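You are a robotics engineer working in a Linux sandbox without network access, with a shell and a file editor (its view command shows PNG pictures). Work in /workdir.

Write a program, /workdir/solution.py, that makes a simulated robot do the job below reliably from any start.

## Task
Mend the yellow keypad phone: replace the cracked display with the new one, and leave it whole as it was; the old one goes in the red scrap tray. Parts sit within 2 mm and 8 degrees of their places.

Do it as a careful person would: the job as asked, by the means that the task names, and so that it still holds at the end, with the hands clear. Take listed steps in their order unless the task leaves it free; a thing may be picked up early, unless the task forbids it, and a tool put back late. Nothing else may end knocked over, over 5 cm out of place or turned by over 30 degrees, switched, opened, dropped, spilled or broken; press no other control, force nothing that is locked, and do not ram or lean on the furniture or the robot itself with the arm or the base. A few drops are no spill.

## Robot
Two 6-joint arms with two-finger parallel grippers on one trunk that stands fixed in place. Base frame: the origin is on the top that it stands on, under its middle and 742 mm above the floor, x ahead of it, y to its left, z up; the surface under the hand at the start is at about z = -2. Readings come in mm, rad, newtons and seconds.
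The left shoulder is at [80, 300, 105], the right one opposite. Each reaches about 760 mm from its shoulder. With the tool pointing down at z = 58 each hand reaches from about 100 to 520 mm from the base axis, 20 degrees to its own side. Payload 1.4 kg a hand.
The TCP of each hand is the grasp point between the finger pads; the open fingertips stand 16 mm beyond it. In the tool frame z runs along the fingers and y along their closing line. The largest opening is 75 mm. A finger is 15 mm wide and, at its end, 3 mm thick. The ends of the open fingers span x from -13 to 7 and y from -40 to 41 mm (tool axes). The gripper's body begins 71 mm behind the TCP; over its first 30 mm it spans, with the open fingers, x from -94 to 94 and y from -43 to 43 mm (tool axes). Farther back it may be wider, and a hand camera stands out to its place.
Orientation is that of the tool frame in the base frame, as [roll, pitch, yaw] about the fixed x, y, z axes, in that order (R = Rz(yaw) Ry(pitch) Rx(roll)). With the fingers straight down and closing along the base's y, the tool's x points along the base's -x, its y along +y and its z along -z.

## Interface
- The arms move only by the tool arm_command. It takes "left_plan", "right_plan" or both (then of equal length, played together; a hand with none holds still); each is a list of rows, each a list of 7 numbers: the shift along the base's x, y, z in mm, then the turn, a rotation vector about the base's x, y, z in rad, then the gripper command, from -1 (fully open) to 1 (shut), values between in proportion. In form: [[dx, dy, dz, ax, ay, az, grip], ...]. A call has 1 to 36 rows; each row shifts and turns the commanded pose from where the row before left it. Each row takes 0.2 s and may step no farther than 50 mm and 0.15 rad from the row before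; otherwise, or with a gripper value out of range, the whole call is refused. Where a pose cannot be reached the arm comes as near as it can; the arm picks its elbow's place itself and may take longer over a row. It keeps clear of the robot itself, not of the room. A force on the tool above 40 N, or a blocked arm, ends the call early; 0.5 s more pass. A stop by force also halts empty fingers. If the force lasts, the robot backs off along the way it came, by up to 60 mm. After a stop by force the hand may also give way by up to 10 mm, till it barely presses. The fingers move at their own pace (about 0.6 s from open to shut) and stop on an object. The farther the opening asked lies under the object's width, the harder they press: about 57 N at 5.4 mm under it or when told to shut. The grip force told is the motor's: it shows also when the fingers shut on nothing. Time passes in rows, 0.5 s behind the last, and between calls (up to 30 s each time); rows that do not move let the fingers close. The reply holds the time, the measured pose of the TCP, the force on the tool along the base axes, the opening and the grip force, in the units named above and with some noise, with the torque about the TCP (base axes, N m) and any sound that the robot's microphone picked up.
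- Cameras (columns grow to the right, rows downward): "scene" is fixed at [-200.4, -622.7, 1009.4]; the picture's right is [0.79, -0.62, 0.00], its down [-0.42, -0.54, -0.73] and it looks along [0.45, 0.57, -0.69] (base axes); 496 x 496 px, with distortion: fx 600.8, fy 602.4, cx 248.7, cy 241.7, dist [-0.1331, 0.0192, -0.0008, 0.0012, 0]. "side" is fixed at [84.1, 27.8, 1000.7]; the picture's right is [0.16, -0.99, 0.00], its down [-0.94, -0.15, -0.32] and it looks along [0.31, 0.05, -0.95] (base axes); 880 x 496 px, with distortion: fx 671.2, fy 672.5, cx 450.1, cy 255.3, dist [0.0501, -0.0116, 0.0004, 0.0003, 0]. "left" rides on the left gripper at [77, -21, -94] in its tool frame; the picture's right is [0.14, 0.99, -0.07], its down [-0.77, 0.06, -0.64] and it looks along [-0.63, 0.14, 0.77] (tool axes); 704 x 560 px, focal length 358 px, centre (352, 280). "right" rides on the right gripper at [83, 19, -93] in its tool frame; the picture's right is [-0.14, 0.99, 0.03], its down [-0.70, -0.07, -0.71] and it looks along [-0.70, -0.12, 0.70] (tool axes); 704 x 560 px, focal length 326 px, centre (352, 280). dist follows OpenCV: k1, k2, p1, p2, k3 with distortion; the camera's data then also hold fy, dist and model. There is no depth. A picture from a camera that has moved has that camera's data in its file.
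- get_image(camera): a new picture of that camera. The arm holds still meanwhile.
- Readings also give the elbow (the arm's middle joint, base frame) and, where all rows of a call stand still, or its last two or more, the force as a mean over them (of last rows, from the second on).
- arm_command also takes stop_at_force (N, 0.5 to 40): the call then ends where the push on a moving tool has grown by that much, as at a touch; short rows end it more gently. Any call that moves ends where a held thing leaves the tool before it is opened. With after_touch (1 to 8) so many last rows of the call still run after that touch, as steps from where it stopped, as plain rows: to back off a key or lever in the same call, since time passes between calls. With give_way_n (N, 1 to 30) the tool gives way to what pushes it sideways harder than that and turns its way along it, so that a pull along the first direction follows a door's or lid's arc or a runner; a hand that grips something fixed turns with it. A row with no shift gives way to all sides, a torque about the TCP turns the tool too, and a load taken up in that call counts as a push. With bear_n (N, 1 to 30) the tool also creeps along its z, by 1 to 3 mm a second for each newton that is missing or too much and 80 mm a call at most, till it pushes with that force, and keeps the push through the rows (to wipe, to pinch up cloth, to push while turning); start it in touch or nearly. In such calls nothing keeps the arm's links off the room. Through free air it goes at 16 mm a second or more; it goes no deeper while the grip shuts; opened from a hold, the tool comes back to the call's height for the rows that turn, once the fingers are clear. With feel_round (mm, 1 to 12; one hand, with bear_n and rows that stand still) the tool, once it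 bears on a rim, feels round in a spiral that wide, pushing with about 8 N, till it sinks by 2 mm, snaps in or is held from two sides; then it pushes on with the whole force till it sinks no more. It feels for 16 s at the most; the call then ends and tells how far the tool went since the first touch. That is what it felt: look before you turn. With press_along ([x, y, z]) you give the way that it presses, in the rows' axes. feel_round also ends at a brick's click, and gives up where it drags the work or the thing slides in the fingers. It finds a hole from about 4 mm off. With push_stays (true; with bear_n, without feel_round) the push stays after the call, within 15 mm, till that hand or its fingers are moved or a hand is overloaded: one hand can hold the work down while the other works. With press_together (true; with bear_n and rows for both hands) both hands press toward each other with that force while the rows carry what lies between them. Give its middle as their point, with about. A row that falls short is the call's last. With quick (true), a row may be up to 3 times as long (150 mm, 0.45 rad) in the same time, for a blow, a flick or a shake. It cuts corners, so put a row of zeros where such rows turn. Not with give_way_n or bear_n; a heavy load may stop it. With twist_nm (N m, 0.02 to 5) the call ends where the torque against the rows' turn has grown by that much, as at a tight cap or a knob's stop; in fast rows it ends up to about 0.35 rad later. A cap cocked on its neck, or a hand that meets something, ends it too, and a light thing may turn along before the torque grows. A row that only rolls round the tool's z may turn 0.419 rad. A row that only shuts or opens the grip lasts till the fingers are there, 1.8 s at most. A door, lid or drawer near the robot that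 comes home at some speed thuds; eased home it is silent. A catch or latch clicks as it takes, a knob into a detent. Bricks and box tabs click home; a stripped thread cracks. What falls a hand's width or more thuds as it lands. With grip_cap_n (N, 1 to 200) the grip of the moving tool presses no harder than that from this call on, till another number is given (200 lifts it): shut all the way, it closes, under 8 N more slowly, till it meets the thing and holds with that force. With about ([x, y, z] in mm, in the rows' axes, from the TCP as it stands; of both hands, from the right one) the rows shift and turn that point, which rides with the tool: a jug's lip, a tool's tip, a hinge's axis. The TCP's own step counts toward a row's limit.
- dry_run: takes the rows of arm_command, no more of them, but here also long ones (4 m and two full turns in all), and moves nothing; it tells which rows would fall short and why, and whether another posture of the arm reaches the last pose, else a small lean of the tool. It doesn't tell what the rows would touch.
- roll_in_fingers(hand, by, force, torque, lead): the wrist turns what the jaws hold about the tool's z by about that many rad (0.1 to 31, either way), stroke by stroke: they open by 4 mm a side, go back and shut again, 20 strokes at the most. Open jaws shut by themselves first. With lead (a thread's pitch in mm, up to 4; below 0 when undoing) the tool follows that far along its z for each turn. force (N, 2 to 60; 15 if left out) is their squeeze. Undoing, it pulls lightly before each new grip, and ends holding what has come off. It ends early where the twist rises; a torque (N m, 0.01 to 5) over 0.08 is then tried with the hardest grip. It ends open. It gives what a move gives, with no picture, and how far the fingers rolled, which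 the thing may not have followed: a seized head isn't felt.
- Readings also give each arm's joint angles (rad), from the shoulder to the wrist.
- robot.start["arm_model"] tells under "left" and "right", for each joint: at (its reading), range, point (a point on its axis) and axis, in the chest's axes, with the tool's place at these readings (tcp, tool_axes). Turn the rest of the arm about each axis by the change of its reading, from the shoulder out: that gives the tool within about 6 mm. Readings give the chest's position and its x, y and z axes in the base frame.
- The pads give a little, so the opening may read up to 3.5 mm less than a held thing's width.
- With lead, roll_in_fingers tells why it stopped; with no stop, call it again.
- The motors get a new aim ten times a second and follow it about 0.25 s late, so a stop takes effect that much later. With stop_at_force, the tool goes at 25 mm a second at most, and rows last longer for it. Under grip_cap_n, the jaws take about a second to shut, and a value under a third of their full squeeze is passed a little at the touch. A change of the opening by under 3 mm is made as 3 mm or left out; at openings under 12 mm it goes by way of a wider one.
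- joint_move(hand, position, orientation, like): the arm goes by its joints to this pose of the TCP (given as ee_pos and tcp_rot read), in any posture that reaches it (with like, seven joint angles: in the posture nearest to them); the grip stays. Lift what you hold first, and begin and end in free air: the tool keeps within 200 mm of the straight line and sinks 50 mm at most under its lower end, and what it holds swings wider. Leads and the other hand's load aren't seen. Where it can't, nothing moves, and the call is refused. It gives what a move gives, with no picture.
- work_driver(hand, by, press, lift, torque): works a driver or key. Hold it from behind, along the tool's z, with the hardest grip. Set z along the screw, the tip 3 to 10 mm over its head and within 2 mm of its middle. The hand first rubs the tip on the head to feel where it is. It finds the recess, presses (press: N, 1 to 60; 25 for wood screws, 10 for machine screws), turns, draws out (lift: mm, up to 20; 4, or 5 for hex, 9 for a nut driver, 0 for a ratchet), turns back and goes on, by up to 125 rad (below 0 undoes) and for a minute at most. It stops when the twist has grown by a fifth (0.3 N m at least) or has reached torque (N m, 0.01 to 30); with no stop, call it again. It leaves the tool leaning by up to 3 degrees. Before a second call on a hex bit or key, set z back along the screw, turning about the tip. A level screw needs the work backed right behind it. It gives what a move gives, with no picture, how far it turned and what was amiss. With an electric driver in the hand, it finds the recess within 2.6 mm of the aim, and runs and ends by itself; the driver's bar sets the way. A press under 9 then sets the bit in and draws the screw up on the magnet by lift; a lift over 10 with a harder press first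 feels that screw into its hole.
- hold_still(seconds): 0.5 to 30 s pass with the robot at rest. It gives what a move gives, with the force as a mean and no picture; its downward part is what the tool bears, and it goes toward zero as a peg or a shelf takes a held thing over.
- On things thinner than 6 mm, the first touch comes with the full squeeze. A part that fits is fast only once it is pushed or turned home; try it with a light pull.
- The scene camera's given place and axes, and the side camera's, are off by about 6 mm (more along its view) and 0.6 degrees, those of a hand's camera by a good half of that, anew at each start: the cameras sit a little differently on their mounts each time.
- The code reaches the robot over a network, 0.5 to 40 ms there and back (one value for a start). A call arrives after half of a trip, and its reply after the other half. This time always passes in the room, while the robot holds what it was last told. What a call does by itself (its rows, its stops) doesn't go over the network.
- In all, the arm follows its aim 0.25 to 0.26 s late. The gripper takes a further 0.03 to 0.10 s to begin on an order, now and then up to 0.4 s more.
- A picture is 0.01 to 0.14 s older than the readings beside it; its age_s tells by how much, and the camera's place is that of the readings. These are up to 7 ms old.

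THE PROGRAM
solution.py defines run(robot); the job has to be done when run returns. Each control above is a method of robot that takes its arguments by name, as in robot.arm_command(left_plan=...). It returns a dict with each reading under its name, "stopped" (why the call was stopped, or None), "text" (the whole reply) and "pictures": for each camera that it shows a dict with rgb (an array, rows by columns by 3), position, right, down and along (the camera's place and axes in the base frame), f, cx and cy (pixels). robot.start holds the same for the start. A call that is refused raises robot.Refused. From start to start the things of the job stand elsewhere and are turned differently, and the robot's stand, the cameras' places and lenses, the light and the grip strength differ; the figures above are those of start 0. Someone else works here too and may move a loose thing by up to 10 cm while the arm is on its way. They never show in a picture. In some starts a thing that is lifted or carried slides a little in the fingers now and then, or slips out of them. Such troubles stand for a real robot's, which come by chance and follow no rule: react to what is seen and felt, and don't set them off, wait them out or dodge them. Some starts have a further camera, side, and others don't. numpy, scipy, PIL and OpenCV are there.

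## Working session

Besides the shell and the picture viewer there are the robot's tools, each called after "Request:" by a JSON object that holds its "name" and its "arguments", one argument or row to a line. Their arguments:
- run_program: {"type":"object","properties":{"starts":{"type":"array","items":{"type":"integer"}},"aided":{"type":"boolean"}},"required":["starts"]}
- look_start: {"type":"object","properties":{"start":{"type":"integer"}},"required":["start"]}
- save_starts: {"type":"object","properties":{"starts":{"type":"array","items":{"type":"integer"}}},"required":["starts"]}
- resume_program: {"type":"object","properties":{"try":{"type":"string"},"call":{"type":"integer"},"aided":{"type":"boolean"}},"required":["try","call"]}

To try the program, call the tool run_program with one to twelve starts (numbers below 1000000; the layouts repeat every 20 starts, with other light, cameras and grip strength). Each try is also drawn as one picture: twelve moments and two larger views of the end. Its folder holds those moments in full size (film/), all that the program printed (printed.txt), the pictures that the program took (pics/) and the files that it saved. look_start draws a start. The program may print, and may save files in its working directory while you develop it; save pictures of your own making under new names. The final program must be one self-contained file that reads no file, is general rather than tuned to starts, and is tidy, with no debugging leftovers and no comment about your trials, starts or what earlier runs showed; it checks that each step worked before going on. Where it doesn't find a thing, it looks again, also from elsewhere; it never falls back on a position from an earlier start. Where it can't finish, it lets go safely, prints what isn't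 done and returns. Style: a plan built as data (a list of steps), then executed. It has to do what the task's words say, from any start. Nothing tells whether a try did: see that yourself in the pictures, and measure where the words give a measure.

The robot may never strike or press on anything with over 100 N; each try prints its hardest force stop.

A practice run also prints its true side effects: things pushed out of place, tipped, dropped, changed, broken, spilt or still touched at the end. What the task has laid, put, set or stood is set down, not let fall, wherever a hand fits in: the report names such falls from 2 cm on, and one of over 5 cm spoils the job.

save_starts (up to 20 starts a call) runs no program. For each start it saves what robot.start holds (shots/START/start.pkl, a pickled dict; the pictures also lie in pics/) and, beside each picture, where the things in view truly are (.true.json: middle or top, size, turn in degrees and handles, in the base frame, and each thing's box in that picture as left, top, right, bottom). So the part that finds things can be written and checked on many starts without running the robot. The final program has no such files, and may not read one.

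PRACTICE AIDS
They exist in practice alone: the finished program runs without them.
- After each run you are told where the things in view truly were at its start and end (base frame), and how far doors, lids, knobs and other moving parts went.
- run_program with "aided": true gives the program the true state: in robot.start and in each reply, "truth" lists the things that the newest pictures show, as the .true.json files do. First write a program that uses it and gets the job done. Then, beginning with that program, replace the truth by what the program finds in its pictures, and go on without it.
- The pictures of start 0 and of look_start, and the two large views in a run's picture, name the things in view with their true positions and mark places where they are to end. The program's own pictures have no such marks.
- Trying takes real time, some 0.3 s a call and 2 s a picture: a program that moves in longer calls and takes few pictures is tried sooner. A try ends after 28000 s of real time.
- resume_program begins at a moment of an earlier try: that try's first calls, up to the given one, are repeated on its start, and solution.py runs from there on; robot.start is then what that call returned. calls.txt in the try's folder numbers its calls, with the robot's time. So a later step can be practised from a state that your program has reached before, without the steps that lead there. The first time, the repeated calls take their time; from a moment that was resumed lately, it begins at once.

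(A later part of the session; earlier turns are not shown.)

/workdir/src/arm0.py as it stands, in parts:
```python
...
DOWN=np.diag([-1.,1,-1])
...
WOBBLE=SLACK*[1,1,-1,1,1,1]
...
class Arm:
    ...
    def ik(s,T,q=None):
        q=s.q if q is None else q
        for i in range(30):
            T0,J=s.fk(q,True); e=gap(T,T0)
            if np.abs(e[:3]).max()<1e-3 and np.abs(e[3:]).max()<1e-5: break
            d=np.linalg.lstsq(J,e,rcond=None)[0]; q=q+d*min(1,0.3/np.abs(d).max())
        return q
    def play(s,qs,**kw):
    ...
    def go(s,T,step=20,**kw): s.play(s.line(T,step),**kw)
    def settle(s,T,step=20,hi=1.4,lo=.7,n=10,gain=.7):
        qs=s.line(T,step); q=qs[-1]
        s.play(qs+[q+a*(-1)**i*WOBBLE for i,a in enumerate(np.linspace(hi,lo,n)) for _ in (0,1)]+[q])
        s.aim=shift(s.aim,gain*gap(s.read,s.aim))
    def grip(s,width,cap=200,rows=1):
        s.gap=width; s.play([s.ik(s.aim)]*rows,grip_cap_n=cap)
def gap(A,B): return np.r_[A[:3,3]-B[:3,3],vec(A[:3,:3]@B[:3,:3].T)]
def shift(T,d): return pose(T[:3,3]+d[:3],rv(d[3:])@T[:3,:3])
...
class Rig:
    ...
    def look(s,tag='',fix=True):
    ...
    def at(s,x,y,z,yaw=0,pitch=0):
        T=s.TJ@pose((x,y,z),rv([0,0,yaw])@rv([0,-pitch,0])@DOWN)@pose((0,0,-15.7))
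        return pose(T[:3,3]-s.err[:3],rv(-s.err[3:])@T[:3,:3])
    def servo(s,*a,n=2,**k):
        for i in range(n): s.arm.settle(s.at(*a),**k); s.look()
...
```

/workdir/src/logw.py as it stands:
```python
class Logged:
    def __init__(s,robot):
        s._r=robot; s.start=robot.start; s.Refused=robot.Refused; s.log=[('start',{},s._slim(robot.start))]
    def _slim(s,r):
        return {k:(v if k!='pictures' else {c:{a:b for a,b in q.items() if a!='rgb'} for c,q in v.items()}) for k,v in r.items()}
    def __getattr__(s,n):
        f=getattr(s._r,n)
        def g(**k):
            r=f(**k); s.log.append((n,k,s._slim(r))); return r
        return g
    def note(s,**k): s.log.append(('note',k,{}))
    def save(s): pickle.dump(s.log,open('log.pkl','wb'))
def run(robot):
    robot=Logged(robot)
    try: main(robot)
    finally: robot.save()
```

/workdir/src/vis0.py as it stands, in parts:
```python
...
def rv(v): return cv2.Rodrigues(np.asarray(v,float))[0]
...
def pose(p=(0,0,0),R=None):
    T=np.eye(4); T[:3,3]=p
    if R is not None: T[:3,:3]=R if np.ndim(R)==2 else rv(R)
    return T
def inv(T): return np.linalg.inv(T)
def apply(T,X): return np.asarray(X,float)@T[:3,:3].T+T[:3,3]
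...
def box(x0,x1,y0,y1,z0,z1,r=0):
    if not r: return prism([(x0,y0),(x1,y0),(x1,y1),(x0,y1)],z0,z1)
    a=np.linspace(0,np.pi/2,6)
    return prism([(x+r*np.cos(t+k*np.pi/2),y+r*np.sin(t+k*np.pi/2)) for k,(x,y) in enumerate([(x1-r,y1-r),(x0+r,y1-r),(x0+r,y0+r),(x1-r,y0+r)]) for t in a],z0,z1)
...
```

```bash
cd /workdir && cat >> src/arm0.py <<'E'
def wiggle(a,T,n,hi=1.4,lo=1.4,**kw):
    A=a.aim; d=gap(T,A); q=a.q; qs=[]
    for i,amp in enumerate(np.linspace(hi,lo,n)):
        q=a.ik(shift(A,d*min(1,(i+1)/max(1,n-2))),q); qs+=[q+amp*(-1)**i*WOBBLE]*2
    a.play(qs+[q],**kw)
def cmd(g,T):
    T=g.TJ@T
    return pose(T[:3,3]-g.err[:3],rv(-g.err[3:])@T[:3,:3])
def about(c,r,d): return pose(np.array(c)+d,np.radians(r))@pose(-np.array(c,float))
E
cat > src/ex5.py <<'E'
def main(robot):
    g=Rig(robot); a=g.arm
    g.extra=[(box(-55,55,-23.5,23.5,24,31,8),'black',0)]
    T0=pose((19.91,.17,43.63),rv(np.radians([.15,0,-.1]))@DOWN); c=(-2,17,26.3)
    g.servo(20,0,40,n=2)
    for dx,dy in ((0,0),(1,1),(-1,-1),(1,-1)):
        e=np.array([dx,dy,0.]); tilt=(-2.5,-3,0)
        a.settle(cmd(g,about(c,tilt,e+(2.5,-2.5,4))@T0)); g.look(f'above {dx} {dy}')
        wiggle(a,cmd(g,about(c,tilt,e+(2.5,-2.5,-2.5))@T0),8); g.look()
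        wiggle(a,cmd(g,about(c,tilt,e+(-6,8,-2.5))@T0),10); g.look()
        wiggle(a,cmd(g,about(c,(0,0,0),e+(-6,8,-3))@T0),8); g.look()
        wiggle(a,cmd(g,about(c,(0,0,0),e+(0,0,-3))@T0),8,lo=.7); g.look('in')
        a.go(g.at(20,0,45),2)
E
cat src/vis0.py src/mod0.py src/arm0.py src/logw.py src/ex5.py > solution.py
```

```text
(no output)
```

Request:
{"name": "resume_program", "arguments": {
  "try": "runs/017_start0",
  "call": 230,
  "aided": false
}}

```text
start 0: the program ran to its end; ended at 514 s after 48 calls; force stops 0; side effects: kp cracked is still touched; picture: runs/019_start0/film.png
truly, at the start (base frame, mm): new display middle [440.0, 91.0, 11.0], turned -90.0 degrees; keypad phone front middle [360.0, 244.0, 27.0], turned -86.0 degrees; yellow phone cover middle [360.0, 244.0, 31.0], turned -86.0 degrees; red scrap tray top [424.0, 398.0, 2.0], turned -93.0 degrees; small main board middle [445.0, -197.0, 11.0], turned -86.0 degrees; small phone frame middle [333.0, -206.0, 11.0], turned -86.0 degrees; red scrap tray middle [424.0, 398.0, 9.0], turned -93.0 degrees; rear camera middle [503.0, -211.0, 12.0], turned -86.0 degrees; blue parts mat middle [391.0, -150.0, 4.0], turned -86.0 degrees; phone earpiece middle [500.0, -165.0, 11.0], turned -86.0 degrees; sim reader middle [380.0, -128.0, 11.0], turned -86.0 degrees; large shield middle [441.0, -126.0, 11.0], turned -86.0 degrees; vibration motor middle [328.0, -132.0, 11.0], turned -86.0 degrees; front camera middle [497.0, -119.0, 11.0], turned -86.0 degrees; leaflet middle [638.0, 277.0, 128.0], turned -85.0 degrees; memory card reader middle [377.0, -82.0, 11.0], turned -86.0 degrees
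truly, at the end (base frame, mm): new display middle [440.0, 86.0, 11.0], turned -89.0 degrees; key mat middle [336.0, 242.0, 26.0], turned -86.0 degrees; long circuit board middle [352.0, 87.0, 10.0], turned -89.0 degrees; blue phone battery middle [349.0, 87.0, 15.0], turned -89.0 degrees; keypad phone front middle [360.0, 244.0, 27.0], turned -86.0 degrees; speaker module middle [406.0, 163.0, 1.0], turned -86.0 degrees; antenna module middle [336.0, 157.0, 1.0], turned -86.0 degrees; battery cradle middle [349.0, 87.0, 13.0], turned -89.0 degrees; yellow phone cover middle [306.0, 341.0, 5.0], turned -87.0 degrees; cracked display middle [380.0, 246.0, 35.0], turned -86.0 degrees; red scrap tray top [424.0, 398.0, 2.0], turned -93.0 degrees; small main board middle [445.0, -197.0, 11.0], turned -86.0 degrees; small phone frame middle [333.0, -206.0, 11.0], turned -86.0 degrees; red scrap tray middle [424.0, 398.0, 9.0], turned -93.0 degrees; rear camera middle [503.0, -211.0, 12.0], turned -86.0 degrees; blue parts mat middle [391.0, -150.0, 4.0], turned -86.0 degrees
02 -1.31 -0.23 -1.13 -3.24 -3.14] F [-0.7  0.2 -1. ] 32.9 14.2
 0.99 [19.93 -0.65 54.69  0.03  0.15  0.02] err [ 1.53 -1.56 -0.41 -1.18 -3.25 -3.14] F [ 0.8 -0.9 -0.3] 32.9 14.2
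above 0 0 1.0 [21.39 -0.58 50.53 -1.85 -3.03  0.05] err [ 1.68 -0.78  0.73 -0.75 -3.34 -3.12] F [ 2.2 -0.7  0.1] 32.9 14.6
 0.98 [20.33 -1.9  45.33 -2.43 -3.03 -0.48] err [ 1.71 -1.18  0.73 -0.83 -3.3  -3.24] F [0.2 0.4 0.2] 32.9 14.0
 0.99 [18.03  1.64 46.57 -4.5  -4.97 -0.19] err [ 2.07 -2.21  1.27 -1.08 -3.61 -3.27] F [-1.6 -0.8 -0.8] 32.9 13.9
 0.99 [19.2   0.88 44.78 -2.04 -1.68  0.05] err [ 1.99 -2.59  0.48 -1.32 -3.55 -3.23] F [-0.6  0.1  1.2] 32.9 14.1
in 0.98 [19.61  0.28 44.01 -0.6  -0.59  0.18] err [ 1.75 -1.26  0.11 -1.17 -3.3  -3.1 ] F [0.  0.2 0.4] 32.9 14.1
above 1 1 0.98 [21.99 -0.45 50.96 -1.85 -3.05 -0.29] err [ 1.57 -1.52  0.76 -0.7  -3.25 -3.29] F [0.6 0.1 0.2] 32.9 14.0
 0.98 [20.36 -0.06 45.27 -2.56 -2.84 -0.13] err [ 1.51 -1.04  0.57 -0.83 -3.34 -3.23] F [0.9 1.  0.6] 32.9 14.2
 1.0 [18.66  1.7  46.32 -4.61 -4.26 -0.09] err [ 1.7  -2.21  1.22 -1.09 -3.47 -3.29] F [ 1.  -0.7 -0.5] 32.9 13.5
 0.98 [19.56  1.02 44.77 -2.54 -1.32  0.05] err [ 1.94 -2.62  0.47 -1.31 -3.47 -3.23] F [ 0.1 -1.1  1.5] 32.9 13.9
in 0.99 [19.97  0.46 44.02 -1.1  -0.14  0.11] err [ 1.69 -0.85  0.02 -1.27 -3.38 -2.93] F [-0.6 -0.4  0. ] 32.9 13.9
above -1 -1 0.98 [20.01 -3.1  50.39 -2.03 -2.92 -0.27] err [ 1.58 -1.8   0.49 -0.83 -3.3  -3.27] F [ 1.5 -0.6 -0.7] 32.9 13.9
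 0.99 [19.97 -2.38 45.22 -2.67 -3.15 -0.23] err [ 1.38 -0.59  0.92 -0.94 -3.38 -3.1 ] F [-0.7  0.2  1.4] 32.9 13.9
 0.98 [17.98  1.47 46.27 -4.19 -5.07 -0.38] err [ 2.04 -1.98  1.37 -0.94 -3.69 -3.29] F [-1.3 -0.4  1.3] 32.9 13.9
 0.99 [19.13  0.84 44.55 -2.   -1.72 -0.15] err [ 2.52 -2.33  0.35 -1.23 -3.58 -3.25] F [-0.6  0.1  0.6] 32.9 13.9
in 1.0 [19.64  0.37 43.91 -0.68 -0.32 -0.03] err [ 1.76 -0.67  0.31 -1.27 -3.26 -3.02] F [0.3 0.6 0.4] 32.9 14.2
above 1 -1 0.99 [21.71 -4.18 49.53 -1.81 -2.94 -0.42] err [ 1.45 -1.35  0.73 -0.78 -3.32 -3.19] F [-0.9 -1.3 -0.5] 32.9 13.4
 0.99 [21.86 -3.19 45.03 -2.7  -3.03 -0.17] err [ 1.53 -1.35  0.63 -0.86 -3.36 -3.15] F [0.  0.2 0.3] 32.9 13.9
 0.99 [18.29  1.43 45.88 -4.11 -4.3  -0.34] err [ 1.45 -2.09  1.28 -0.94 -3.55 -3.21] F [0.3 0.1 0.4] 32.9 14.8
 0.98 [19.26  0.88 44.42 -2.21 -1.35 -0.12] err [ 2.05 -2.67  0.12 -1.28 -3.49 -3.17] F [-1.2 -0.9  2.6] 32.9 13.8
in 1.0 [20.06  0.25 43.88 -0.45 -0.3   0.08] err [ 2.09 -0.75 -0.12 -1.26 -3.3  -2.96] F [-5.4  0.1 -1.3] 32.9 13.9
```

```bash
cd /workdir && tail -3 runs/019_start0/calls.txt; cat > src/ex5.py <<'E'
def main(robot):
    g=Rig(robot); a=g.arm
    g.extra=[(box(-55,55,-23.5,23.5,24,31,8),'black',0)]
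    g.look(); a.aim=shift(a.aim,np.r_[0,0,-3.,0,0,0]); a.grip(42); g.look('rel')
    a.go(g.at(20,0,60),3); a.gap=56
    g.servo(20,0,60,n=1)
    x,y,yaw=-21.5,-156.3,np.radians(-3)
    g.servo(x,y,60,yaw,n=1); g.servo(x,y,22,yaw,n=1); g.servo(x,y,8.2,yaw,n=2,gain=0); a.grip(0,40); g.look('g')
    g.held=[([(box(-55,55,-22,22,6,16),'black',0)],np.eye(4))]
    a.go(g.at(x,y,60,yaw),4); g.servo(-3,0,60,n=1)
    g.servo(-3,0,37,n=2); g.look('above')
    wiggle(a,g.at(-3,0,26),10); g.look('on')
    for z in (22,18,14,10,6,2,-2):
        wiggle(a,g.at(-3,0,z),4,1.2,1.2); g.look('press')
        if 'click' in a.r['text']: break
    wiggle(a,g.at(-3,0,28),6,1.2,.7); a.grip(56); g.look('rel'); a.go(g.at(-3,0,60),3); g.servo(0,0,60,n=1); g.look('end')
E
cat src/vis0.py src/mod0.py src/arm0.py src/logw.py src/ex5.py > solution.py
```

```text
276 510.9 s arm_command
277 511.0 s get_image
278 513.7 s arm_command
```

Request:
{"name": "resume_program", "arguments": {
  "try": "runs/019_start0",
  "call": 276,
  "aided": true
}}

```text
start 0: the program ran to its end; ended at 596 s after 47 calls; force stops 0; side effects: none; picture: runs/020_start0/film.png
truly, at the start (base frame, mm): new display middle [440.0, 91.0, 11.0], turned -90.0 degrees; keypad phone front middle [360.0, 244.0, 27.0], turned -86.0 degrees; yellow phone cover middle [360.0, 244.0, 31.0], turned -86.0 degrees; red scrap tray top [424.0, 398.0, 2.0], turned -93.0 degrees; small main board middle [445.0, -197.0, 11.0], turned -86.0 degrees; small phone frame middle [333.0, -206.0, 11.0], turned -86.0 degrees; red scrap tray middle [424.0, 398.0, 9.0], turned -93.0 degrees; rear camera middle [503.0, -211.0, 12.0], turned -86.0 degrees; blue parts mat middle [391.0, -150.0, 4.0], turned -86.0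 degrees; phone earpiece middle [500.0, -165.0, 11.0], turned -86.0 degrees; sim reader middle [380.0, -128.0, 11.0], turned -86.0 degrees; large shield middle [441.0, -126.0, 11.0], turned -86.0 degrees; vibration motor middle [328.0, -132.0, 11.0], turned -86.0 degrees; front camera middle [497.0, -119.0, 11.0], turned -86.0 degrees; leaflet middle [638.0, 277.0, 128.0], turned -85.0 degrees; memory card reader middle [377.0, -82.0, 11.0], turned -86.0 degrees
truly, at the end (base frame, mm): new display middle [440.0, 86.0, 11.0], turned -89.0 degrees; key mat middle [336.0, 242.0, 26.0], turned -86.0 degrees; long circuit board middle [360.0, 244.0, 29.0], turned -86.0 degrees; blue phone battery middle [357.0, 244.0, 35.0], turned -86.0 degrees; keypad phone front middle [360.0, 244.0, 27.0], turned -86.0 degrees; speaker module middle [406.0, 163.0, 1.0], turned -86.0 degrees; antenna module middle [336.0, 157.0, 1.0], turned -86.0 degrees; battery cradle middle [357.0, 244.0, 33.0], turned -86.0 degrees; yellow phone cover middle [306.0, 341.0, 5.0], turned -87.0 degrees; cracked display middle [381.0, 246.0, 26.0], turned -86.0 degrees; red scrap tray top [424.0, 398.0, 2.0], turned -93.0 degrees; small main board middle [445.0, -197.0, 11.0], turned -86.0 degrees; small phone frame middle [333.0, -206.0, 11.0], turned -86.0 degrees; rear camera middle [503.0, -211.0, 12.0], turned -86.0 degrees; red scrap tray middle [424.0, 398.0, 9.0], turned -93.0 degrees; blue parts mat middle [391.0, -150.0, 4.0], turned -86.0 degrees
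-0.4  -0.59 -0.26] err [ 1.55 -1.49  0.15 -1.28 -3.25 -3.14] F [ 0.4 -0.1  3.8] 40.0 38.3
       battery cradle [356.0, 244.0, 33.0] [41.0, 61.0, 4.0] -86.0 1 [30.0, 35.0]
press 1.0 [-3.07 -0.18 47.48 -0.52 -0.97 -0.28] err [ 1.65 -1.09  0.38 -1.23 -3.33 -3.05] F [1.2 0.  7.3] 40.0 38.5
       long circuit board [359.0, 244.0, 30.0] [41.0, 102.0, 1.0] -86.0 1 [28.0, 32.0]
       blue phone battery [356.0, 244.0, 35.0] [34.0, 53.0, 5.0] -86.0 1 [31.0, 38.0]
press 1.0 [-3.12 -0.15 47.4  -0.56 -1.12 -0.26] err [ 1.39 -1.27  0.6  -1.27 -3.26 -3.04] F [ 0.6 -0.2  9.7] 40.0 38.9
press 1.0 [-3.09 -0.18 47.2  -0.61 -1.29 -0.3 ] err [ 1.33 -1.4   0.7  -1.2  -3.31 -3.08] F [-0.7 -0.9 12.1] 40.0 38.2
       blue phone battery [356.0, 244.0, 34.0] [34.0, 53.0, 5.0] -86.0 1 [31.0, 38.0]
       battery cradle [356.0, 244.0, 32.0] [41.0, 61.0, 4.0] -86.0 1 [30.0, 35.0]
press 1.0 [-3.18 -0.12 47.11 -0.89 -1.68 -0.31] err [ 1.44 -0.84  0.81 -1.31 -3.3  -2.98] F [-1.7  1.  13.1] 40.0 38.7
       long circuit board [360.0, 244.0, 30.0] [41.0, 102.0, 1.0] -86.0 1 [28.0, 32.0]
       battery cradle [357.0, 244.0, 32.0] [41.0, 61.0, 4.0] -86.0 1 [30.0, 35.0]
press 0.99 [-3.16 -0.15 46.49 -0.86 -1.92 -0.31] err [ 1.26 -0.77  0.99 -1.16 -3.36 -2.98] F [-1.9  1.2 14.5] 40.0 38.4
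       long circuit board [360.0, 244.0, 29.0] [41.0, 102.0, 1.0] -86.0 1 [28.0, 30.0]
       blue phone battery [356.0, 244.0, 34.0] [34.0, 53.0, 5.0] -86.0 0 [32.0, 37.0]
       battery cradle [357.0, 244.0, 32.0] [41.0, 61.0, 4.0] -86.0 0 [30.0, 35.0]
press 0.99 [-2.99 -0.21 46.09 -0.76 -1.74 -0.31] err [ 1.33 -0.72  0.99 -1.18 -3.3  -2.99] F [-2.8  2.  16.8] 40.0 39.1
       long circuit board [360.0, 244.0, 29.0] [41.0, 102.0, 1.0] -86.0 0 [28.0, 30.0]
       blue phone battery [357.0, 244.0, 34.0] [34.0, 53.0, 5.0] -86.0 1 [31.0, 37.0]
       battery cradle [357.0, 244.0, 32.0] [41.0, 61.0, 4.0] -86.0 1 [30.0, 35.0]
rel 0.99 [-2.55 -0.31 46.66 -0.26 -0.65 -0.33] err [ 1.48 -1.39 -0.04 -1.26 -3.3  -3.1 ] F [-0.5 -0.7  0. ] 55.9 0.2
       long circuit board [360.0, 244.0, 29.0] [41.0, 102.0, 1.0] -86.0 0 [28.0, 29.0]
       blue phone battery [357.0, 244.0, 35.0] [34.0, 53.0, 5.0] -86.0 0 [32.0, 37.0]
       battery cradle [357.0, 244.0, 33.0] [41.0, 61.0, 4.0] -86.0 0 [31.0, 35.0]
 1.0 [ 0.96 -0.34 76.81 -0.09 -0.27  0.07] err [ 1.28 -2.17 -0.19 -1.29 -3.28 -3.2 ] F [0.6 0.3 0.5] 55.9 0.2
end 1.0 [ 0.97 -0.34 76.81 -0.09 -0.27  0.07] err [ 1.29 -2.17 -0.19 -1.3  -3.28 -3.2 ] F [0.6 0.3 0.5] 55.9 0.2
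```

```bash
cd /workdir && grep -v -E '^ {7}(blue|red|yellow|grey|new|speaker|antenna)' runs/020_start0/printed.txt | head -30; tail -2 runs/020_start0/calls.txt
```

```text
 1.0 [20.06  0.25 43.87 -0.45 -0.3   0.08] err [ 2.   -0.65  0.07 -1.25 -3.36 -2.97] F [-3.9  1.7 -0.3] 32.9 14.1
rel 0.99 [20.05 -0.28 43.88 -0.52 -0.25  0.13] err [ 1.92 -0.68 -0.02 -1.22 -3.31 -2.92] F [-6.6  1.   0. ] 42.2 0.1
       key mat [336.0, 242.0, 26.0] [36.0, 38.0, 4.0] -86.0 0 [24.0, 28.0]
       long circuit board [352.0, 87.0, 10.0] [41.0, 102.0, 1.0] -89.0 0 [9.0, 11.0]
       keypad phone front [360.0, 244.0, 27.0] [47.0, 109.0, 9.0] -86.0 0 [22.0, 31.0]
       battery cradle [349.0, 87.0, 13.0] [41.0, 61.0, 4.0] -89.0 0 [11.0, 15.0]
       cracked display [381.0, 246.0, 26.0] [34.0, 44.0, 4.0] -86.0 0 [24.0, 28.0]
 0.99 [21.74 -0.22 74.29  0.44  0.53  0.07] err [ 1.6  -1.91 -0.61 -1.25 -3.1  -3.07] F [ 1.1 -1.3 -0.8] 55.9 0.1
 1.0 [ -23.3  -160.91   72.54   -0.15    0.62   -3.47] err [-0.72 -6.35 -1.46 -1.77 -2.44 -3.29] F [ 1.7 -0.8 -0.3] 55.9 0.0
 1.0 [ -22.17 -153.79   36.36    1.13    0.48   -2.77] err [ 0.31 -5.67 -3.14 -0.87 -2.35 -3.13] F [0.5 0.1 0.1] 55.9 0.1
 1.0 [ -23.04 -155.4    24.19    0.37    0.09   -2.97] err [-0.04 -5.33 -2.71 -0.71 -2.34 -3.05] F [-2.5  1.8 -1.1] 55.9 0.1
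 1.0 [ -20.97 -158.43   24.87   -0.09   -0.17   -3.1 ] err [-0.17 -6.01 -2.83 -0.71 -2.21 -3.18] F [ 1.1 -1.1  0.7] 55.9 0.1
g 1.0 [ -21.02 -158.43   24.93   -0.11   -0.16   -3.12] err [-0.11 -6.01 -2.77 -0.73 -2.21 -3.2 ] F [ 1.1 -0.9  1.3] 40.0 38.3
       long circuit board [352.0, 85.0, 10.0] [41.0, 102.0, 1.0] -89.0 0 [9.0, 11.0]
       battery cradle [349.0, 85.0, 13.0] [41.0, 61.0, 4.0] -89.0 0 [11.0, 15.0]
 1.0 [-0.9   4.76 78.99 -0.59 -0.83 -0.11] err [ 1.27 -1.11 -0.11 -1.18 -3.24 -3.11] F [ 1.8  0.1 -0.1] 40.0 38.4
 1.0 [-4.31  0.94 51.95 -0.21  0.02  0.24] err [ 1.64 -0.87 -0.15 -1.28 -3.45 -3.02] F [-1.7 -0.1 -1.2] 40.0 38.0
 1.0 [-1.66 -1.25 53.29 -0.05 -0.05 -0.03] err [ 1.43 -2.07 -0.31 -1.2  -3.28 -3.19] F [ 1.  -0.5 -0.6] 40.0 38.5
above 1.0 [-1.66 -1.26 53.28 -0.04 -0.04 -0.03] err [ 1.44 -2.07 -0.32 -1.19 -3.27 -3.19] F [ 1.  -0.5 -0.6] 40.0 38.5
       long circuit board [361.0, 243.0, 36.0] [41.0, 102.0, 1.0] -86.0 1 [35.0, 37.0]
       battery cradle [358.0, 243.0, 39.0] [41.0, 61.0, 4.0] -86.0 1 [36.0, 41.0]
on 1.0 [-2.93 -0.06 47.6  -0.58 -0.42 -0.18] err [ 1.68 -0.96  0.   -1.28 -3.36 -3.06] F [-0.7  0.7  1.3] 40.0 38.4
       long circuit board [359.0, 244.0, 30.0] [41.0, 102.0, 1.0] -86.0 1 [29.0, 31.0]
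       battery cradle [356.0, 244.0, 33.0] [41.0, 61.0, 4.0] -86.0 1 [31.0, 35.0]
press 1.0 [-2.97 -0.18 47.55 -0.4  -0.59 -0.26] err [ 1.55 -1.49  0.15 -1.28 -3.25 -3.14] F [ 0.4 -0.1  3.8] 40.0 38.3
       battery cradle [356.0, 244.0, 33.0] [41.0, 61.0, 4.0] -86.0 1 [30.0, 35.0]
press 1.0 [-3.07 -0.18 47.48 -0.52 -0.97 -0.28] err [ 1.65 -1.09  0.38 -1.23 -3.33 -3.05] F [1.2 0.  7.3] 40.0 38.5
       long circuit board [359.0, 244.0, 30.0] [41.0, 102.0, 1.0] -86.0 1 [28.0, 32.0]
press 1.0 [-3.12 -0.15 47.4  -0.56 -1.12 -0.26] err [ 1.39 -1.27  0.6  -1.27 -3.26 -3.04] F [ 0.6 -0.2  9.7] 40.0 38.9
press 1.0 [-3.09 -0.18 47.2  -0.61 -1.29 -0.3 ] err [ 1.33 -1.4   0.7  -1.2  -3.31 -3.08] F [-0.7 -0.9 12.1] 40.0 38.2
322 596.1 s get_image
323 596.2 s get_image
```

```bash
cd /workdir && cat > src/ex5.py <<'E'
def press(g,x,y,z0):
    a=g.arm
    for z in np.arange(z0-3,z0-50,-4):
        wiggle(a,g.at(x,y,z),4,1.2,1.2); g.look('press')
        if 'click' in a.r['text']: break
    wiggle(a,g.at(x,y,z0-1),6,1.2,.7)
def main(robot):
    g=Rig(robot); a=g.arm
    g.extra=[(box(-55,55,-23.5,23.5,24,38,8),'black',0)]
    a.gap=16; g.servo(-3,0,45,n=2)
    press(g,-3,0,39); a.go(g.at(-3,0,60),3); g.look('done')
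    for x,p,e in ((39,(406,163),(1,1)),(-43,(336,157),(0,0))):
        a.gap=52
        px,py,_=apply(inv(g.TJ),(*p,0))
        g.servo(px,py,60,n=1); g.servo(px,py,12,n=1); g.servo(px,py,1.5,n=2,gain=0); a.grip(0,25); g.look('g')
        a.go(g.at(px,py,60),4); g.servo(x,0,60,n=1); g.servo(x+e[0],e[1],39,n=2); g.look('above')
        wiggle(a,g.at(x+e[0],e[1],32),8); g.look('on')
        press(g,x+e[0],e[1],33); a.grip(56); g.look('rel'); a.go(g.at(x,0,60),3)
E
cat src/vis0.py src/mod0.py src/arm0.py src/logw.py src/ex5.py > solution.py
```

```text
(no output)
```

Request:
{"name": "resume_program", "arguments": {
  "try": "runs/020_start0",
  "call": 321,
  "aided": true
}}

```text
start 0: the program ran to its end; ended at 803 s after 127 calls; force stops 0; side effects: none; picture: runs/021_start0/film.png
truly, at the start (base frame, mm): new display middle [440.0, 91.0, 11.0], turned -90.0 degrees; keypad phone front middle [360.0, 244.0, 27.0], turned -86.0 degrees; yellow phone cover middle [360.0, 244.0, 31.0], turned -86.0 degrees; red scrap tray top [424.0, 398.0, 2.0], turned -93.0 degrees; small main board middle [445.0, -197.0, 11.0], turned -86.0 degrees; small phone frame middle [333.0, -206.0, 11.0], turned -86.0 degrees; red scrap tray middle [424.0, 398.0, 9.0], turned -93.0 degrees; rear camera middle [503.0, -211.0, 12.0], turned -86.0 degrees; blue parts mat middle [391.0, -150.0, 4.0], turned -86.0 degrees; phone earpiece middle [500.0, -165.0, 11.0], turned -86.0 degrees; sim reader middle [380.0, -128.0, 11.0], turned -86.0 degrees; large shield middle [441.0, -126.0, 11.0], turned -86.0 degrees; vibration motor middle [328.0, -132.0, 11.0], turned -86.0 degrees; front camera middle [497.0, -119.0, 11.0], turned -86.0 degrees; leaflet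 middle [638.0, 277.0, 128.0], turned -85.0 degrees; memory card reader middle [377.0, -82.0, 11.0], turned -86.0 degrees
truly, at the end (base frame, mm): new display middle [440.0, 86.0, 11.0], turned -89.0 degrees; key mat middle [336.0, 243.0, 26.0], turned -86.0 degrees; long circuit board middle [360.0, 244.0, 29.0], turned -86.0 degrees; blue phone battery middle [357.0, 244.0, 33.0], turned -86.0 degrees; keypad phone front middle [360.0, 244.0, 27.0], turned -86.0 degrees; speaker module middle [399.0, 247.0, 33.0], turned -86.0 degrees; antenna module middle [317.0, 241.0, 33.0], turned -86.0 degrees; battery cradle middle [357.0, 244.0, 32.0], turned -86.0 degrees; yellow phone cover middle [306.0, 341.0, 5.0], turned -87.0 degrees; cracked display middle [381.0, 246.0, 26.0], turned -86.0 degrees; small main board middle [445.0, -197.0, 11.0], turned -86.0 degrees; small phone frame middle [333.0, -206.0, 11.0], turned -86.0 degrees; rear camera middle [503.0, -211.0, 12.0], turned -86.0 degrees; blue parts mat middle [391.0, -150.0, 4.0], turned -86.0 degrees; phone earpiece middle [500.0, -165.0, 11.0], turned -86.0 degrees; sim reader middle [380.0, -128.0, 11.0], turned -86.0 degrees
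.7] 40.0 20.7
       long circuit board [360.0, 244.0, 29.0] [41.0, 102.0, 1.0] -86.0 0 [28.0, 30.0]
press 0.99 [-43.91  -0.37  52.55  -0.29  -0.88   0.  ] err [ 1.42 -2.03 -0.15 -1.27 -3.31 -3.17] F [-0.8  0.2  7.6] 40.0 20.8
       antenna module [317.0, 241.0, 34.0] [41.0, 17.0, 6.0] -86.0 0 [30.0, 37.0]
press 0.99 [-43.96  -0.32  52.45  -0.45  -0.92  -0.04] err [ 1.07 -1.69  0.15 -1.31 -3.29 -3.09] F [-1.4  0.6 11.9] 40.0 21.1
!! None ['heard: snap']
press 1.0 [-44.26   0.11  51.15  -0.52  -1.19   0.06] err [ 1.14 -1.87  0.35 -1.32 -3.35 -3.12] F [-0.9  1.5 13.2] 40.0 21.4
       antenna module [317.0, 241.0, 33.0] [41.0, 17.0, 6.0] -86.0 0 [29.0, 36.0]
press 1.0 [-44.27   0.17  50.21  -0.69  -1.18   0.16] err [ 1.03 -2.02  0.51 -1.37 -3.33 -3.13] F [-3.2  1.1 15. ] 40.0 21.5
       antenna module [317.0, 241.0, 33.0] [41.0, 17.0, 6.0] -86.0 1 [29.0, 36.0]
press 1.0 [-44.33   0.21  50.04  -0.73  -1.36   0.09] err [ 1.06 -2.28  0.64 -1.31 -3.28 -3.09] F [-0.7  0.  17.2] 40.0 21.0
       long circuit board [360.0, 244.0, 29.0] [41.0, 102.0, 1.0] -86.0 0 [28.0, 29.0]
press 0.99 [-44.36   0.2   49.92  -0.76  -1.46   0.28] err [ 1.13 -1.79  0.72 -1.33 -3.33 -3.01] F [-1.8  0.7 20.4] 40.0 21.9
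       battery cradle [357.0, 244.0, 31.0] [41.0, 61.0, 4.0] -86.0 0 [30.0, 33.0]
press 1.0 [-44.46   0.22  49.89  -0.8   -1.74   0.54] err [ 1.04 -1.28  0.69 -1.36 -3.39 -2.93] F [-2.5  2.2 24.2] 40.0 21.9
       long circuit board [360.0, 244.0, 29.0] [41.0, 102.0, 1.0] -86.0 0 [28.0, 30.0]
press 1.0 [-44.41   0.18  49.86  -0.64  -1.61   0.51] err [ 1.09 -1.22  0.86 -1.43 -3.37 -2.96] F [-0.9  1.1 25.8] 40.0 21.8
       key mat [336.0, 243.0, 26.0] [36.0, 38.0, 4.0] -86.0 0 [24.0, 28.0]
       long circuit board [360.0, 244.0, 29.0] [41.0, 102.0, 1.0] -86.0 0 [28.0, 29.0]
press 0.99 [-44.42   0.11  49.81  -0.45  -1.68   0.66] err [ 2.78 -1.59  3.11 -1.45 -3.97 -2.93] F [-1.6  1.4 28.3] 40.0 22.1
press 1.0 [-44.55   0.18  49.8   -0.58  -2.03   0.68] err [ 3.55 -1.83  4.1  -1.43 -4.33 -2.9 ] F [-3.2  1.4 30.6] 40.0 21.8
       long circuit board [360.0, 244.0, 29.0] [41.0, 102.0, 1.0] -86.0 0 [28.0, 30.0]
rel 1.0 [-43.24  -0.27  50.02  -0.07   0.     0.7 ] err [ 1.29 -1.68 -0.48 -1.31 -3.25 -2.96] F [0.3 0.2 1.9] 55.9 0.0
       long circuit board [360.0, 244.0, 29.0] [41.0, 102.0, 1.0] -86.0 0 [28.0, 29.0]
       antenna module [317.0, 241.0, 33.0] [41.0, 17.0, 6.0] -86.0 0 [30.0, 36.0]
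       battery cradle [357.0, 244.0, 32.0] [41.0, 61.0, 4.0] -86.0 0 [30.0, 33.0]
```

```bash
cd /workdir && grep -v -E '^ {7}(blue|red|yellow|grey|new|key)' runs/021_start0/printed.txt | sed 's/err \[[^]]*\]//' | head -50; tail -2 runs/021_start0/calls.txt
```

```text
 1.0 [-4.25  1.63 60.23  0.42  0.35  0.24]  F [ 1.8  0.  -0.6] 15.9 0.1
 0.99 [-3.37 -0.84 61.    0.06 -0.09 -0.19]  F [ 1.  -0.6 -0.3] 15.9 0.1
press 0.99 [-4.15 -0.27 55.69 -0.13 -0.11 -0.11]  F [ 2.8 -0.8  2.8] 15.9 0.2
       long circuit board [360.0, 244.0, 29.0] [41.0, 102.0, 1.0] -86.0 0 [28.0, 29.0]
       speaker module [406.0, 163.0, 1.0] [41.0, 23.0, 6.0] -86.0 0 [-2.0, 4.0]
       antenna module [336.0, 157.0, 1.0] [41.0, 17.0, 6.0] -86.0 0 [-2.0, 4.0]
       battery cradle [357.0, 244.0, 33.0] [41.0, 61.0, 4.0] -86.0 0 [31.0, 35.0]
       cracked display [381.0, 246.0, 26.0] [34.0, 44.0, 4.0] -86.0 0 [24.0, 28.0]
press 0.99 [-4.21 -0.12 55.66 -0.41 -0.36 -0.27]  F [-1.6  0.1  3.3] 15.9 0.1
press 0.99 [-4.09 -0.13 55.6  -0.36 -0.45 -0.06]  F [ 1.1 -0.9  6.3] 15.9 0.1
       battery cradle [357.0, 244.0, 33.0] [41.0, 61.0, 4.0] -86.0 1 [30.0, 35.0]
press 1.0 [-4.27 -0.1  55.55 -0.53 -0.85 -0.26]  F [-0.4  0.1  8.7] 15.9 0.0
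press 1.0 [-4.37 -0.11 55.36 -0.71 -1.06 -0.1 ]  F [ 0.7 -0.3 10.8] 15.9 0.0
       battery cradle [357.0, 244.0, 32.0] [41.0, 61.0, 4.0] -86.0 1 [30.0, 35.0]
press 0.99 [-4.47 -0.03 55.14 -0.93 -1.26 -0.01]  F [-1.7  0.3 12.5] 15.9 0.0
       battery cradle [357.0, 244.0, 32.0] [41.0, 61.0, 4.0] -86.0 2 [29.0, 35.0]
!! None ['heard: snap']
press 0.99 [-4.48  0.1  54.59 -1.05 -1.52  0.01]  F [-1.7 -0.2 13.8] 15.5 0.1
       battery cradle [357.0, 244.0, 31.0] [41.0, 61.0, 4.0] -86.0 0 [29.0, 33.0]
press 1.0 [-4.18 -0.1  54.56 -1.14 -1.39  0.09]  F [-1.9  0.5 16. ] 15.5 0.0
press 1.0 [-4.29 -0.21 54.57 -1.15 -1.79 -0.01]  F [-0.3 -0.9 18.3] 15.5 0.2
       battery cradle [357.0, 244.0, 31.0] [41.0, 61.0, 4.0] -86.0 0 [29.0, 34.0]
press 0.99 [-4.33 -0.29 54.56 -1.23 -1.98 -0.03]  F [-0.3  0.5 21.8] 15.5 0.0
press 0.99 [-4.45 -0.26 54.59 -1.25 -2.37 -0.02]  F [-4.3  0.6 23.9] 15.5 0.3
press 0.99 [-4.4  -0.23 54.55 -1.3  -2.23 -0.  ]  F [-1.9  0.2 25.1] 15.5 0.0
done 1.0 [-2.74 -0.73 68.61 -0.78 -0.16  0.1 ]  F [-4.  -0.3 -1.7] 15.9 0.1
       battery cradle [357.0, 244.0, 32.0] [41.0, 61.0, 4.0] -86.0 0 [30.0, 33.0]
 0.96 [ 39.23 -84.28  74.4   -0.18   0.99   0.11]  F [ 0.4 -1.  -1.2] 51.8 0.1
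 0.96 [ 39.31 -81.98  28.14   0.17  -0.13  -0.02]  F [ 0.6  0.7 -0.3] 51.8 0.0
 0.92 [ 39.84 -82.81  18.34  -0.08  -0.02  -0.11]  F [-0.6  1.2 -0.8] 51.8 0.1
 0.96 [ 39.31 -84.85  18.32  -0.06  -0.01  -0.22]  F [-0.2  0.7 -0.6] 51.8 0.0
g 0.95 [ 39.27 -84.83  18.39  -0.14  -0.01  -0.22]  F [-0.4  0.5  0.4] 40.3 20.9
       speaker module [406.0, 162.0, 1.0] [41.0, 23.0, 6.0] -86.0 0 [-2.0, 4.0]
 0.85 [40.5  -0.33 75.16  0.1  -0.22 -0.09]  F [3.1 0.1 1.3] 40.3 20.8
 1.0 [39.75 -0.62 55.53 -0.26 -0.21 -0.15]  F [-0.3  0.  -0.7] 40.3 20.3
 0.99 [40.77 -0.08 55.7  -0.12 -0.18 -0.06]  F [-0.2 -1.   1. ] 40.3 20.8
above 0.99 [40.76 -0.08 55.71 -0.13 -0.19 -0.06]  F [-0.2 -1.   1. ] 40.3 20.8
       speaker module [401.0, 247.0, 39.0] [41.0, 23.0, 6.0] -86.0 0 [35.0, 42.0]
on 1.0 [38.69  0.55 50.94 -0.29 -0.13  0.11]  F [-2.5 -1.  -0.2] 40.3 20.0
       speaker module [399.0, 247.0, 34.0] [41.0, 23.0, 6.0] -86.0 0 [31.0, 37.0]
press 1.0 [38.92  0.45 50.88 -0.25 -0.09  0.19]  F [ 1.  -1.1  1.9] 40.3 20.2
press 1.0 [38.75  0.51 50.83 -0.36 -0.43  0.06]  F [0.1 0.2 2.9] 40.3 20.8
press 1.0 [38.6   0.53 50.85 -0.39 -0.49  0.12]  F [0.3 0.4 4.6] 40.3 20.6
press 1.0 [38.49  0.56 50.81 -0.54 -0.75  0.02]  F [0.7 0.5 7. ] 40.3 20.5
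       long circuit board [360.0, 244.0, 29.0] [41.0, 102.0, 1.0] -86.0 0 [28.0, 30.0]
       speaker module [399.0, 247.0, 34.0] [41.0, 23.0, 6.0] -86.0 1 [30.0, 37.0]
press 1.0 [38.39  0.64 50.76 -0.82 -1.14  0.06]  F [-1.7  0.7  9. ] 40.3 20.6
press 1.0 [38.31  0.56 50.65 -0.84 -1.24  0.3 ]  F [ 1.1 -1.  10.8] 40.3 21.1
press 1.0 [38.62  0.53 50.47 -0.9  -1.24  0.14]  F [-0.2 -0.5 13.2] 40.3 20.6
       speaker module [399.0, 247.0, 33.0] [41.0, 23.0, 6.0] -86.0 1 [30.0, 37.0]
447 800.4 s get_image
448 803.1 s arm_command
```

```bash
cd /workdir && cat > src/ex5.py <<'E'
def press(g,x,y,z0):
    a=g.arm
    for z in np.arange(z0-6,z0-50,-6):
        wiggle(a,g.at(x,y,z),4,1.2,1.2); g.look('press')
        if 'heard' in a.r['text']: break
    wiggle(a,g.at(x,y,z0-1),6,1.2,.7)
def main(robot):
    g=Rig(robot); a=g.arm
    g.extra=[(box(-55,55,-23.5,23.5,24,38,8),'black',0)]
    a.gap=56; g.servo(-43,0,55,n=2); g.servo(-43,0,33,n=1); a.grip(0,30); g.look('g')
    wiggle(a,g.at(-43,0,65),12); g.look()
    for e in ((2,0),(0,2),(-3,0),(3,3)):
        g.servo(-43+e[0],e[1],38,n=2)
        wiggle(a,g.at(-43+e[0],e[1],31),8); g.look(f'on {e}')
        for d in ((6,0),(0,6),(-6,0),(0,-6)):
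            wiggle(a,g.at(-43+d[0],d[1],31),6); g.look(f'  to {d}')
        a.go(g.at(-43,0,50),3)
    a.gap=0; g.servo(-43,0,38,n=2); wiggle(a,g.at(-43,0,31),8); press(g,-43,0,33); a.grip(64); a.go(g.at(-43,0,70),4)
    px,py,_=apply(inv(g.TJ),(306,341,0)); yaw=-.017
    g.servo(px,py,60,yaw,n=1); g.servo(px,py,22,yaw,n=1); g.servo(px,py,6,yaw,n=2,gain=0); a.grip(0,25); g.look('g')
    g.held=[([(box(-58,58,-25,25,6,22),'black',0)],np.eye(4))]
    a.go(g.at(px,py,70),4); g.servo(0,0,65,n=1); g.servo(0,0,47,n=2); g.look('above')
    for z in (42,38,34,29): wiggle(a,g.at(0,0,z),6); g.look('on')
    press(g,0,0,31); a.grip(64); g.look('rel'); a.go(g.at(0,0,70),3); g.look('end')
E
cat src/vis0.py src/mod0.py src/arm0.py src/logw.py src/ex5.py > solution.py
```

```text
(no output)
```

Request:
{"name": "resume_program", "arguments": {
  "try": "runs/021_start0",
  "call": 448,
  "aided": true
}}

```text
start 0: the program ran to its end; ended at 1045 s after 127 calls; force stops 0; side effects: none; picture: runs/022_start0/film.png
truly, at the start (base frame, mm): new display middle [440.0, 91.0, 11.0], turned -90.0 degrees; keypad phone front middle [360.0, 244.0, 27.0], turned -86.0 degrees; yellow phone cover middle [360.0, 244.0, 31.0], turned -86.0 degrees; red scrap tray top [424.0, 398.0, 2.0], turned -93.0 degrees; small main board middle [445.0, -197.0, 11.0], turned -86.0 degrees; small phone frame middle [333.0, -206.0, 11.0], turned -86.0 degrees; red scrap tray middle [424.0, 398.0, 9.0], turned -93.0 degrees; rear camera middle [503.0, -211.0, 12.0], turned -86.0 degrees; blue parts mat middle [391.0, -150.0, 4.0], turned -86.0 degrees; phone earpiece middle [500.0, -165.0, 11.0], turned -86.0 degrees; sim reader middle [380.0, -128.0, 11.0], turned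 -86.0 degrees; large shield middle [441.0, -126.0, 11.0], turned -86.0 degrees; vibration motor middle [328.0, -132.0, 11.0], turned -86.0 degrees; front camera middle [497.0, -119.0, 11.0], turned -86.0 degrees; leaflet middle [638.0, 277.0, 128.0], turned -85.0 degrees; memory card reader middle [377.0, -82.0, 11.0], turned -86.0 degrees
truly, at the end (base frame, mm): new display middle [440.0, 86.0, 11.0], turned -89.0 degrees; long circuit board middle [360.0, 244.0, 29.0], turned -86.0 degrees; blue phone battery middle [357.0, 244.0, 34.0], turned -86.0 degrees; keypad phone front middle [360.0, 244.0, 27.0], turned -86.0 degrees; speaker module middle [399.0, 247.0, 33.0], turned -86.0 degrees; antenna module middle [317.0, 241.0, 33.0], turned -86.0 degrees; battery cradle middle [357.0, 244.0, 32.0], turned -86.0 degrees; yellow phone cover middle [360.0, 244.0, 31.0], turned -86.0 degrees; red scrap tray top [424.0, 398.0, 2.0], turned -93.0 degrees; small main board middle [445.0, -197.0, 11.0], turned -86.0 degrees; small phone frame middle [333.0, -206.0, 11.0], turned -86.0 degrees; rear camera middle [503.0, -211.0, 12.0], turned -86.0 degrees; red scrap tray middle [424.0, 398.0, 9.0], turned -93.0 degrees; blue parts mat middle [391.0, -150.0, 4.0], turned -86.0 degrees; phone earpiece middle [500.0, -165.0, 11.0], turned -86.0 degrees; sim reader middle [380.0, -128.0, 11.0], turned -86.0 degrees
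1.79  0.46 -1.13 -3.69 -3.15] F [ 1.1  0.2 -0.3] 46.2 22.8
       yellow phone cover [358.0, 243.0, 47.0] [47.0, 109.0, 14.0] -86.0 1 [40.0, 55.0]
on 1.0 [ 1.56  0.19 56.71 -0.32  0.61  0.04] err [ 1.75 -1.4  -0.59 -1.3  -3.2  -3.1 ] F [-0.5  0.3 -0.5] 46.2 22.6
       yellow phone cover [361.0, 244.0, 41.0] [47.0, 109.0, 14.0] -86.0 1 [34.0, 48.0]
on 1.0 [ 0.55  0.7  53.93 -0.12 -0.04  0.21] err [ 1.2  -0.86 -0.17 -1.31 -3.4  -2.94] F [ 1.1 -0.6 -0.1] 46.2 22.8
       yellow phone cover [360.0, 245.0, 38.0] [47.0, 109.0, 14.0] -86.0 1 [30.0, 46.0]
on 1.0 [-0.19 -0.13 49.51 -0.11  0.2  -0.13] err [ 1.52 -1.64 -0.29 -1.27 -3.32 -3.1 ] F [-0.2  0.  -0.4] 46.2 22.8
       yellow phone cover [359.0, 244.0, 34.0] [47.0, 109.0, 14.0] -86.0 1 [26.0, 41.0]
on 1.0 [ 0.02  0.04 48.25 -0.13  0.04 -0.22] err [ 1.22 -1.76 -0.15 -1.29 -3.3  -3.14] F [ 1.3 -0.5  1.3] 46.2 23.0
       yellow phone cover [360.0, 244.0, 32.0] [47.0, 109.0, 14.0] -86.0 1 [25.0, 40.0]
press 1.0 [-0.16  0.17 48.22 -0.32 -0.23  0.02] err [ 1.23 -2.04  0.22 -1.3  -3.29 -3.25] F [1.1 0.3 4. ] 46.2 22.6
       blue phone battery [357.0, 244.0, 33.0] [34.0, 53.0, 5.0] -86.0 0 [31.0, 36.0]
       yellow phone cover [360.0, 244.0, 32.0] [47.0, 109.0, 14.0] -86.0 1 [24.0, 40.0]
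press 1.0 [-0.31  0.21 48.16 -0.32 -0.49  0.17] err [ 1.08 -1.31  0.46 -1.17 -3.32 -3.11] F [ 1.7 -0.9  6.8] 46.2 22.6
       battery cradle [357.0, 244.0, 31.0] [41.0, 61.0, 4.0] -86.0 0 [30.0, 33.0]
press 1.0 [-0.57  0.25 48.02 -0.4  -1.01  0.19] err [ 1.01 -1.29  0.72 -1.26 -3.33 -3.1 ] F [-0.7 -1.   8.1] 46.2 23.1
       yellow phone cover [359.0, 244.0, 32.0] [47.0, 109.0, 14.0] -86.0 1 [24.0, 40.0]
press 1.0 [-0.29  0.19 47.58 -0.54 -1.23  0.1 ] err [ 1.09 -1.53  0.68 -1.22 -3.37 -3.2 ] F [ 1.2 -0.2 13.4] 46.2 22.4
       yellow phone cover [360.0, 244.0, 32.0] [47.0, 109.0, 14.0] -86.0 1 [24.0, 40.0]
!! None ['heard: snap']
press 1.0 [-0.32  0.02 46.43 -0.42 -1.59  0.1 ] err [ 1.18 -1.3   0.93 -1.21 -3.44 -3.09] F [-1.2  0.3 14.9] 46.2 22.9
       battery cradle [357.0, 244.0, 32.0] [41.0, 61.0, 4.0] -86.0 0 [30.0, 33.0]
       yellow phone cover [360.0, 244.0, 31.0] [47.0, 109.0, 14.0] -86.0 0 [24.0, 38.0]
rel 0.99 [-0.11 -0.11 46.39 -0.13 -0.54  0.06] err [ 1.7  -1.62 -0.11 -1.2  -3.43 -3.22] F [-3.9  1.  -0.9] 64.4 0.1
       blue phone battery [357.0, 244.0, 34.0] [34.0, 53.0, 5.0] -86.0 0 [31.0, 36.0]
end 1.0 [ 1.31 -0.46 75.21  0.14  0.65  0.1 ] err [ 2.04 -1.77 -1.19 -1.34 -3.4  -3.14] F [-2.   0.1 -3.6] 64.4 0.1
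```

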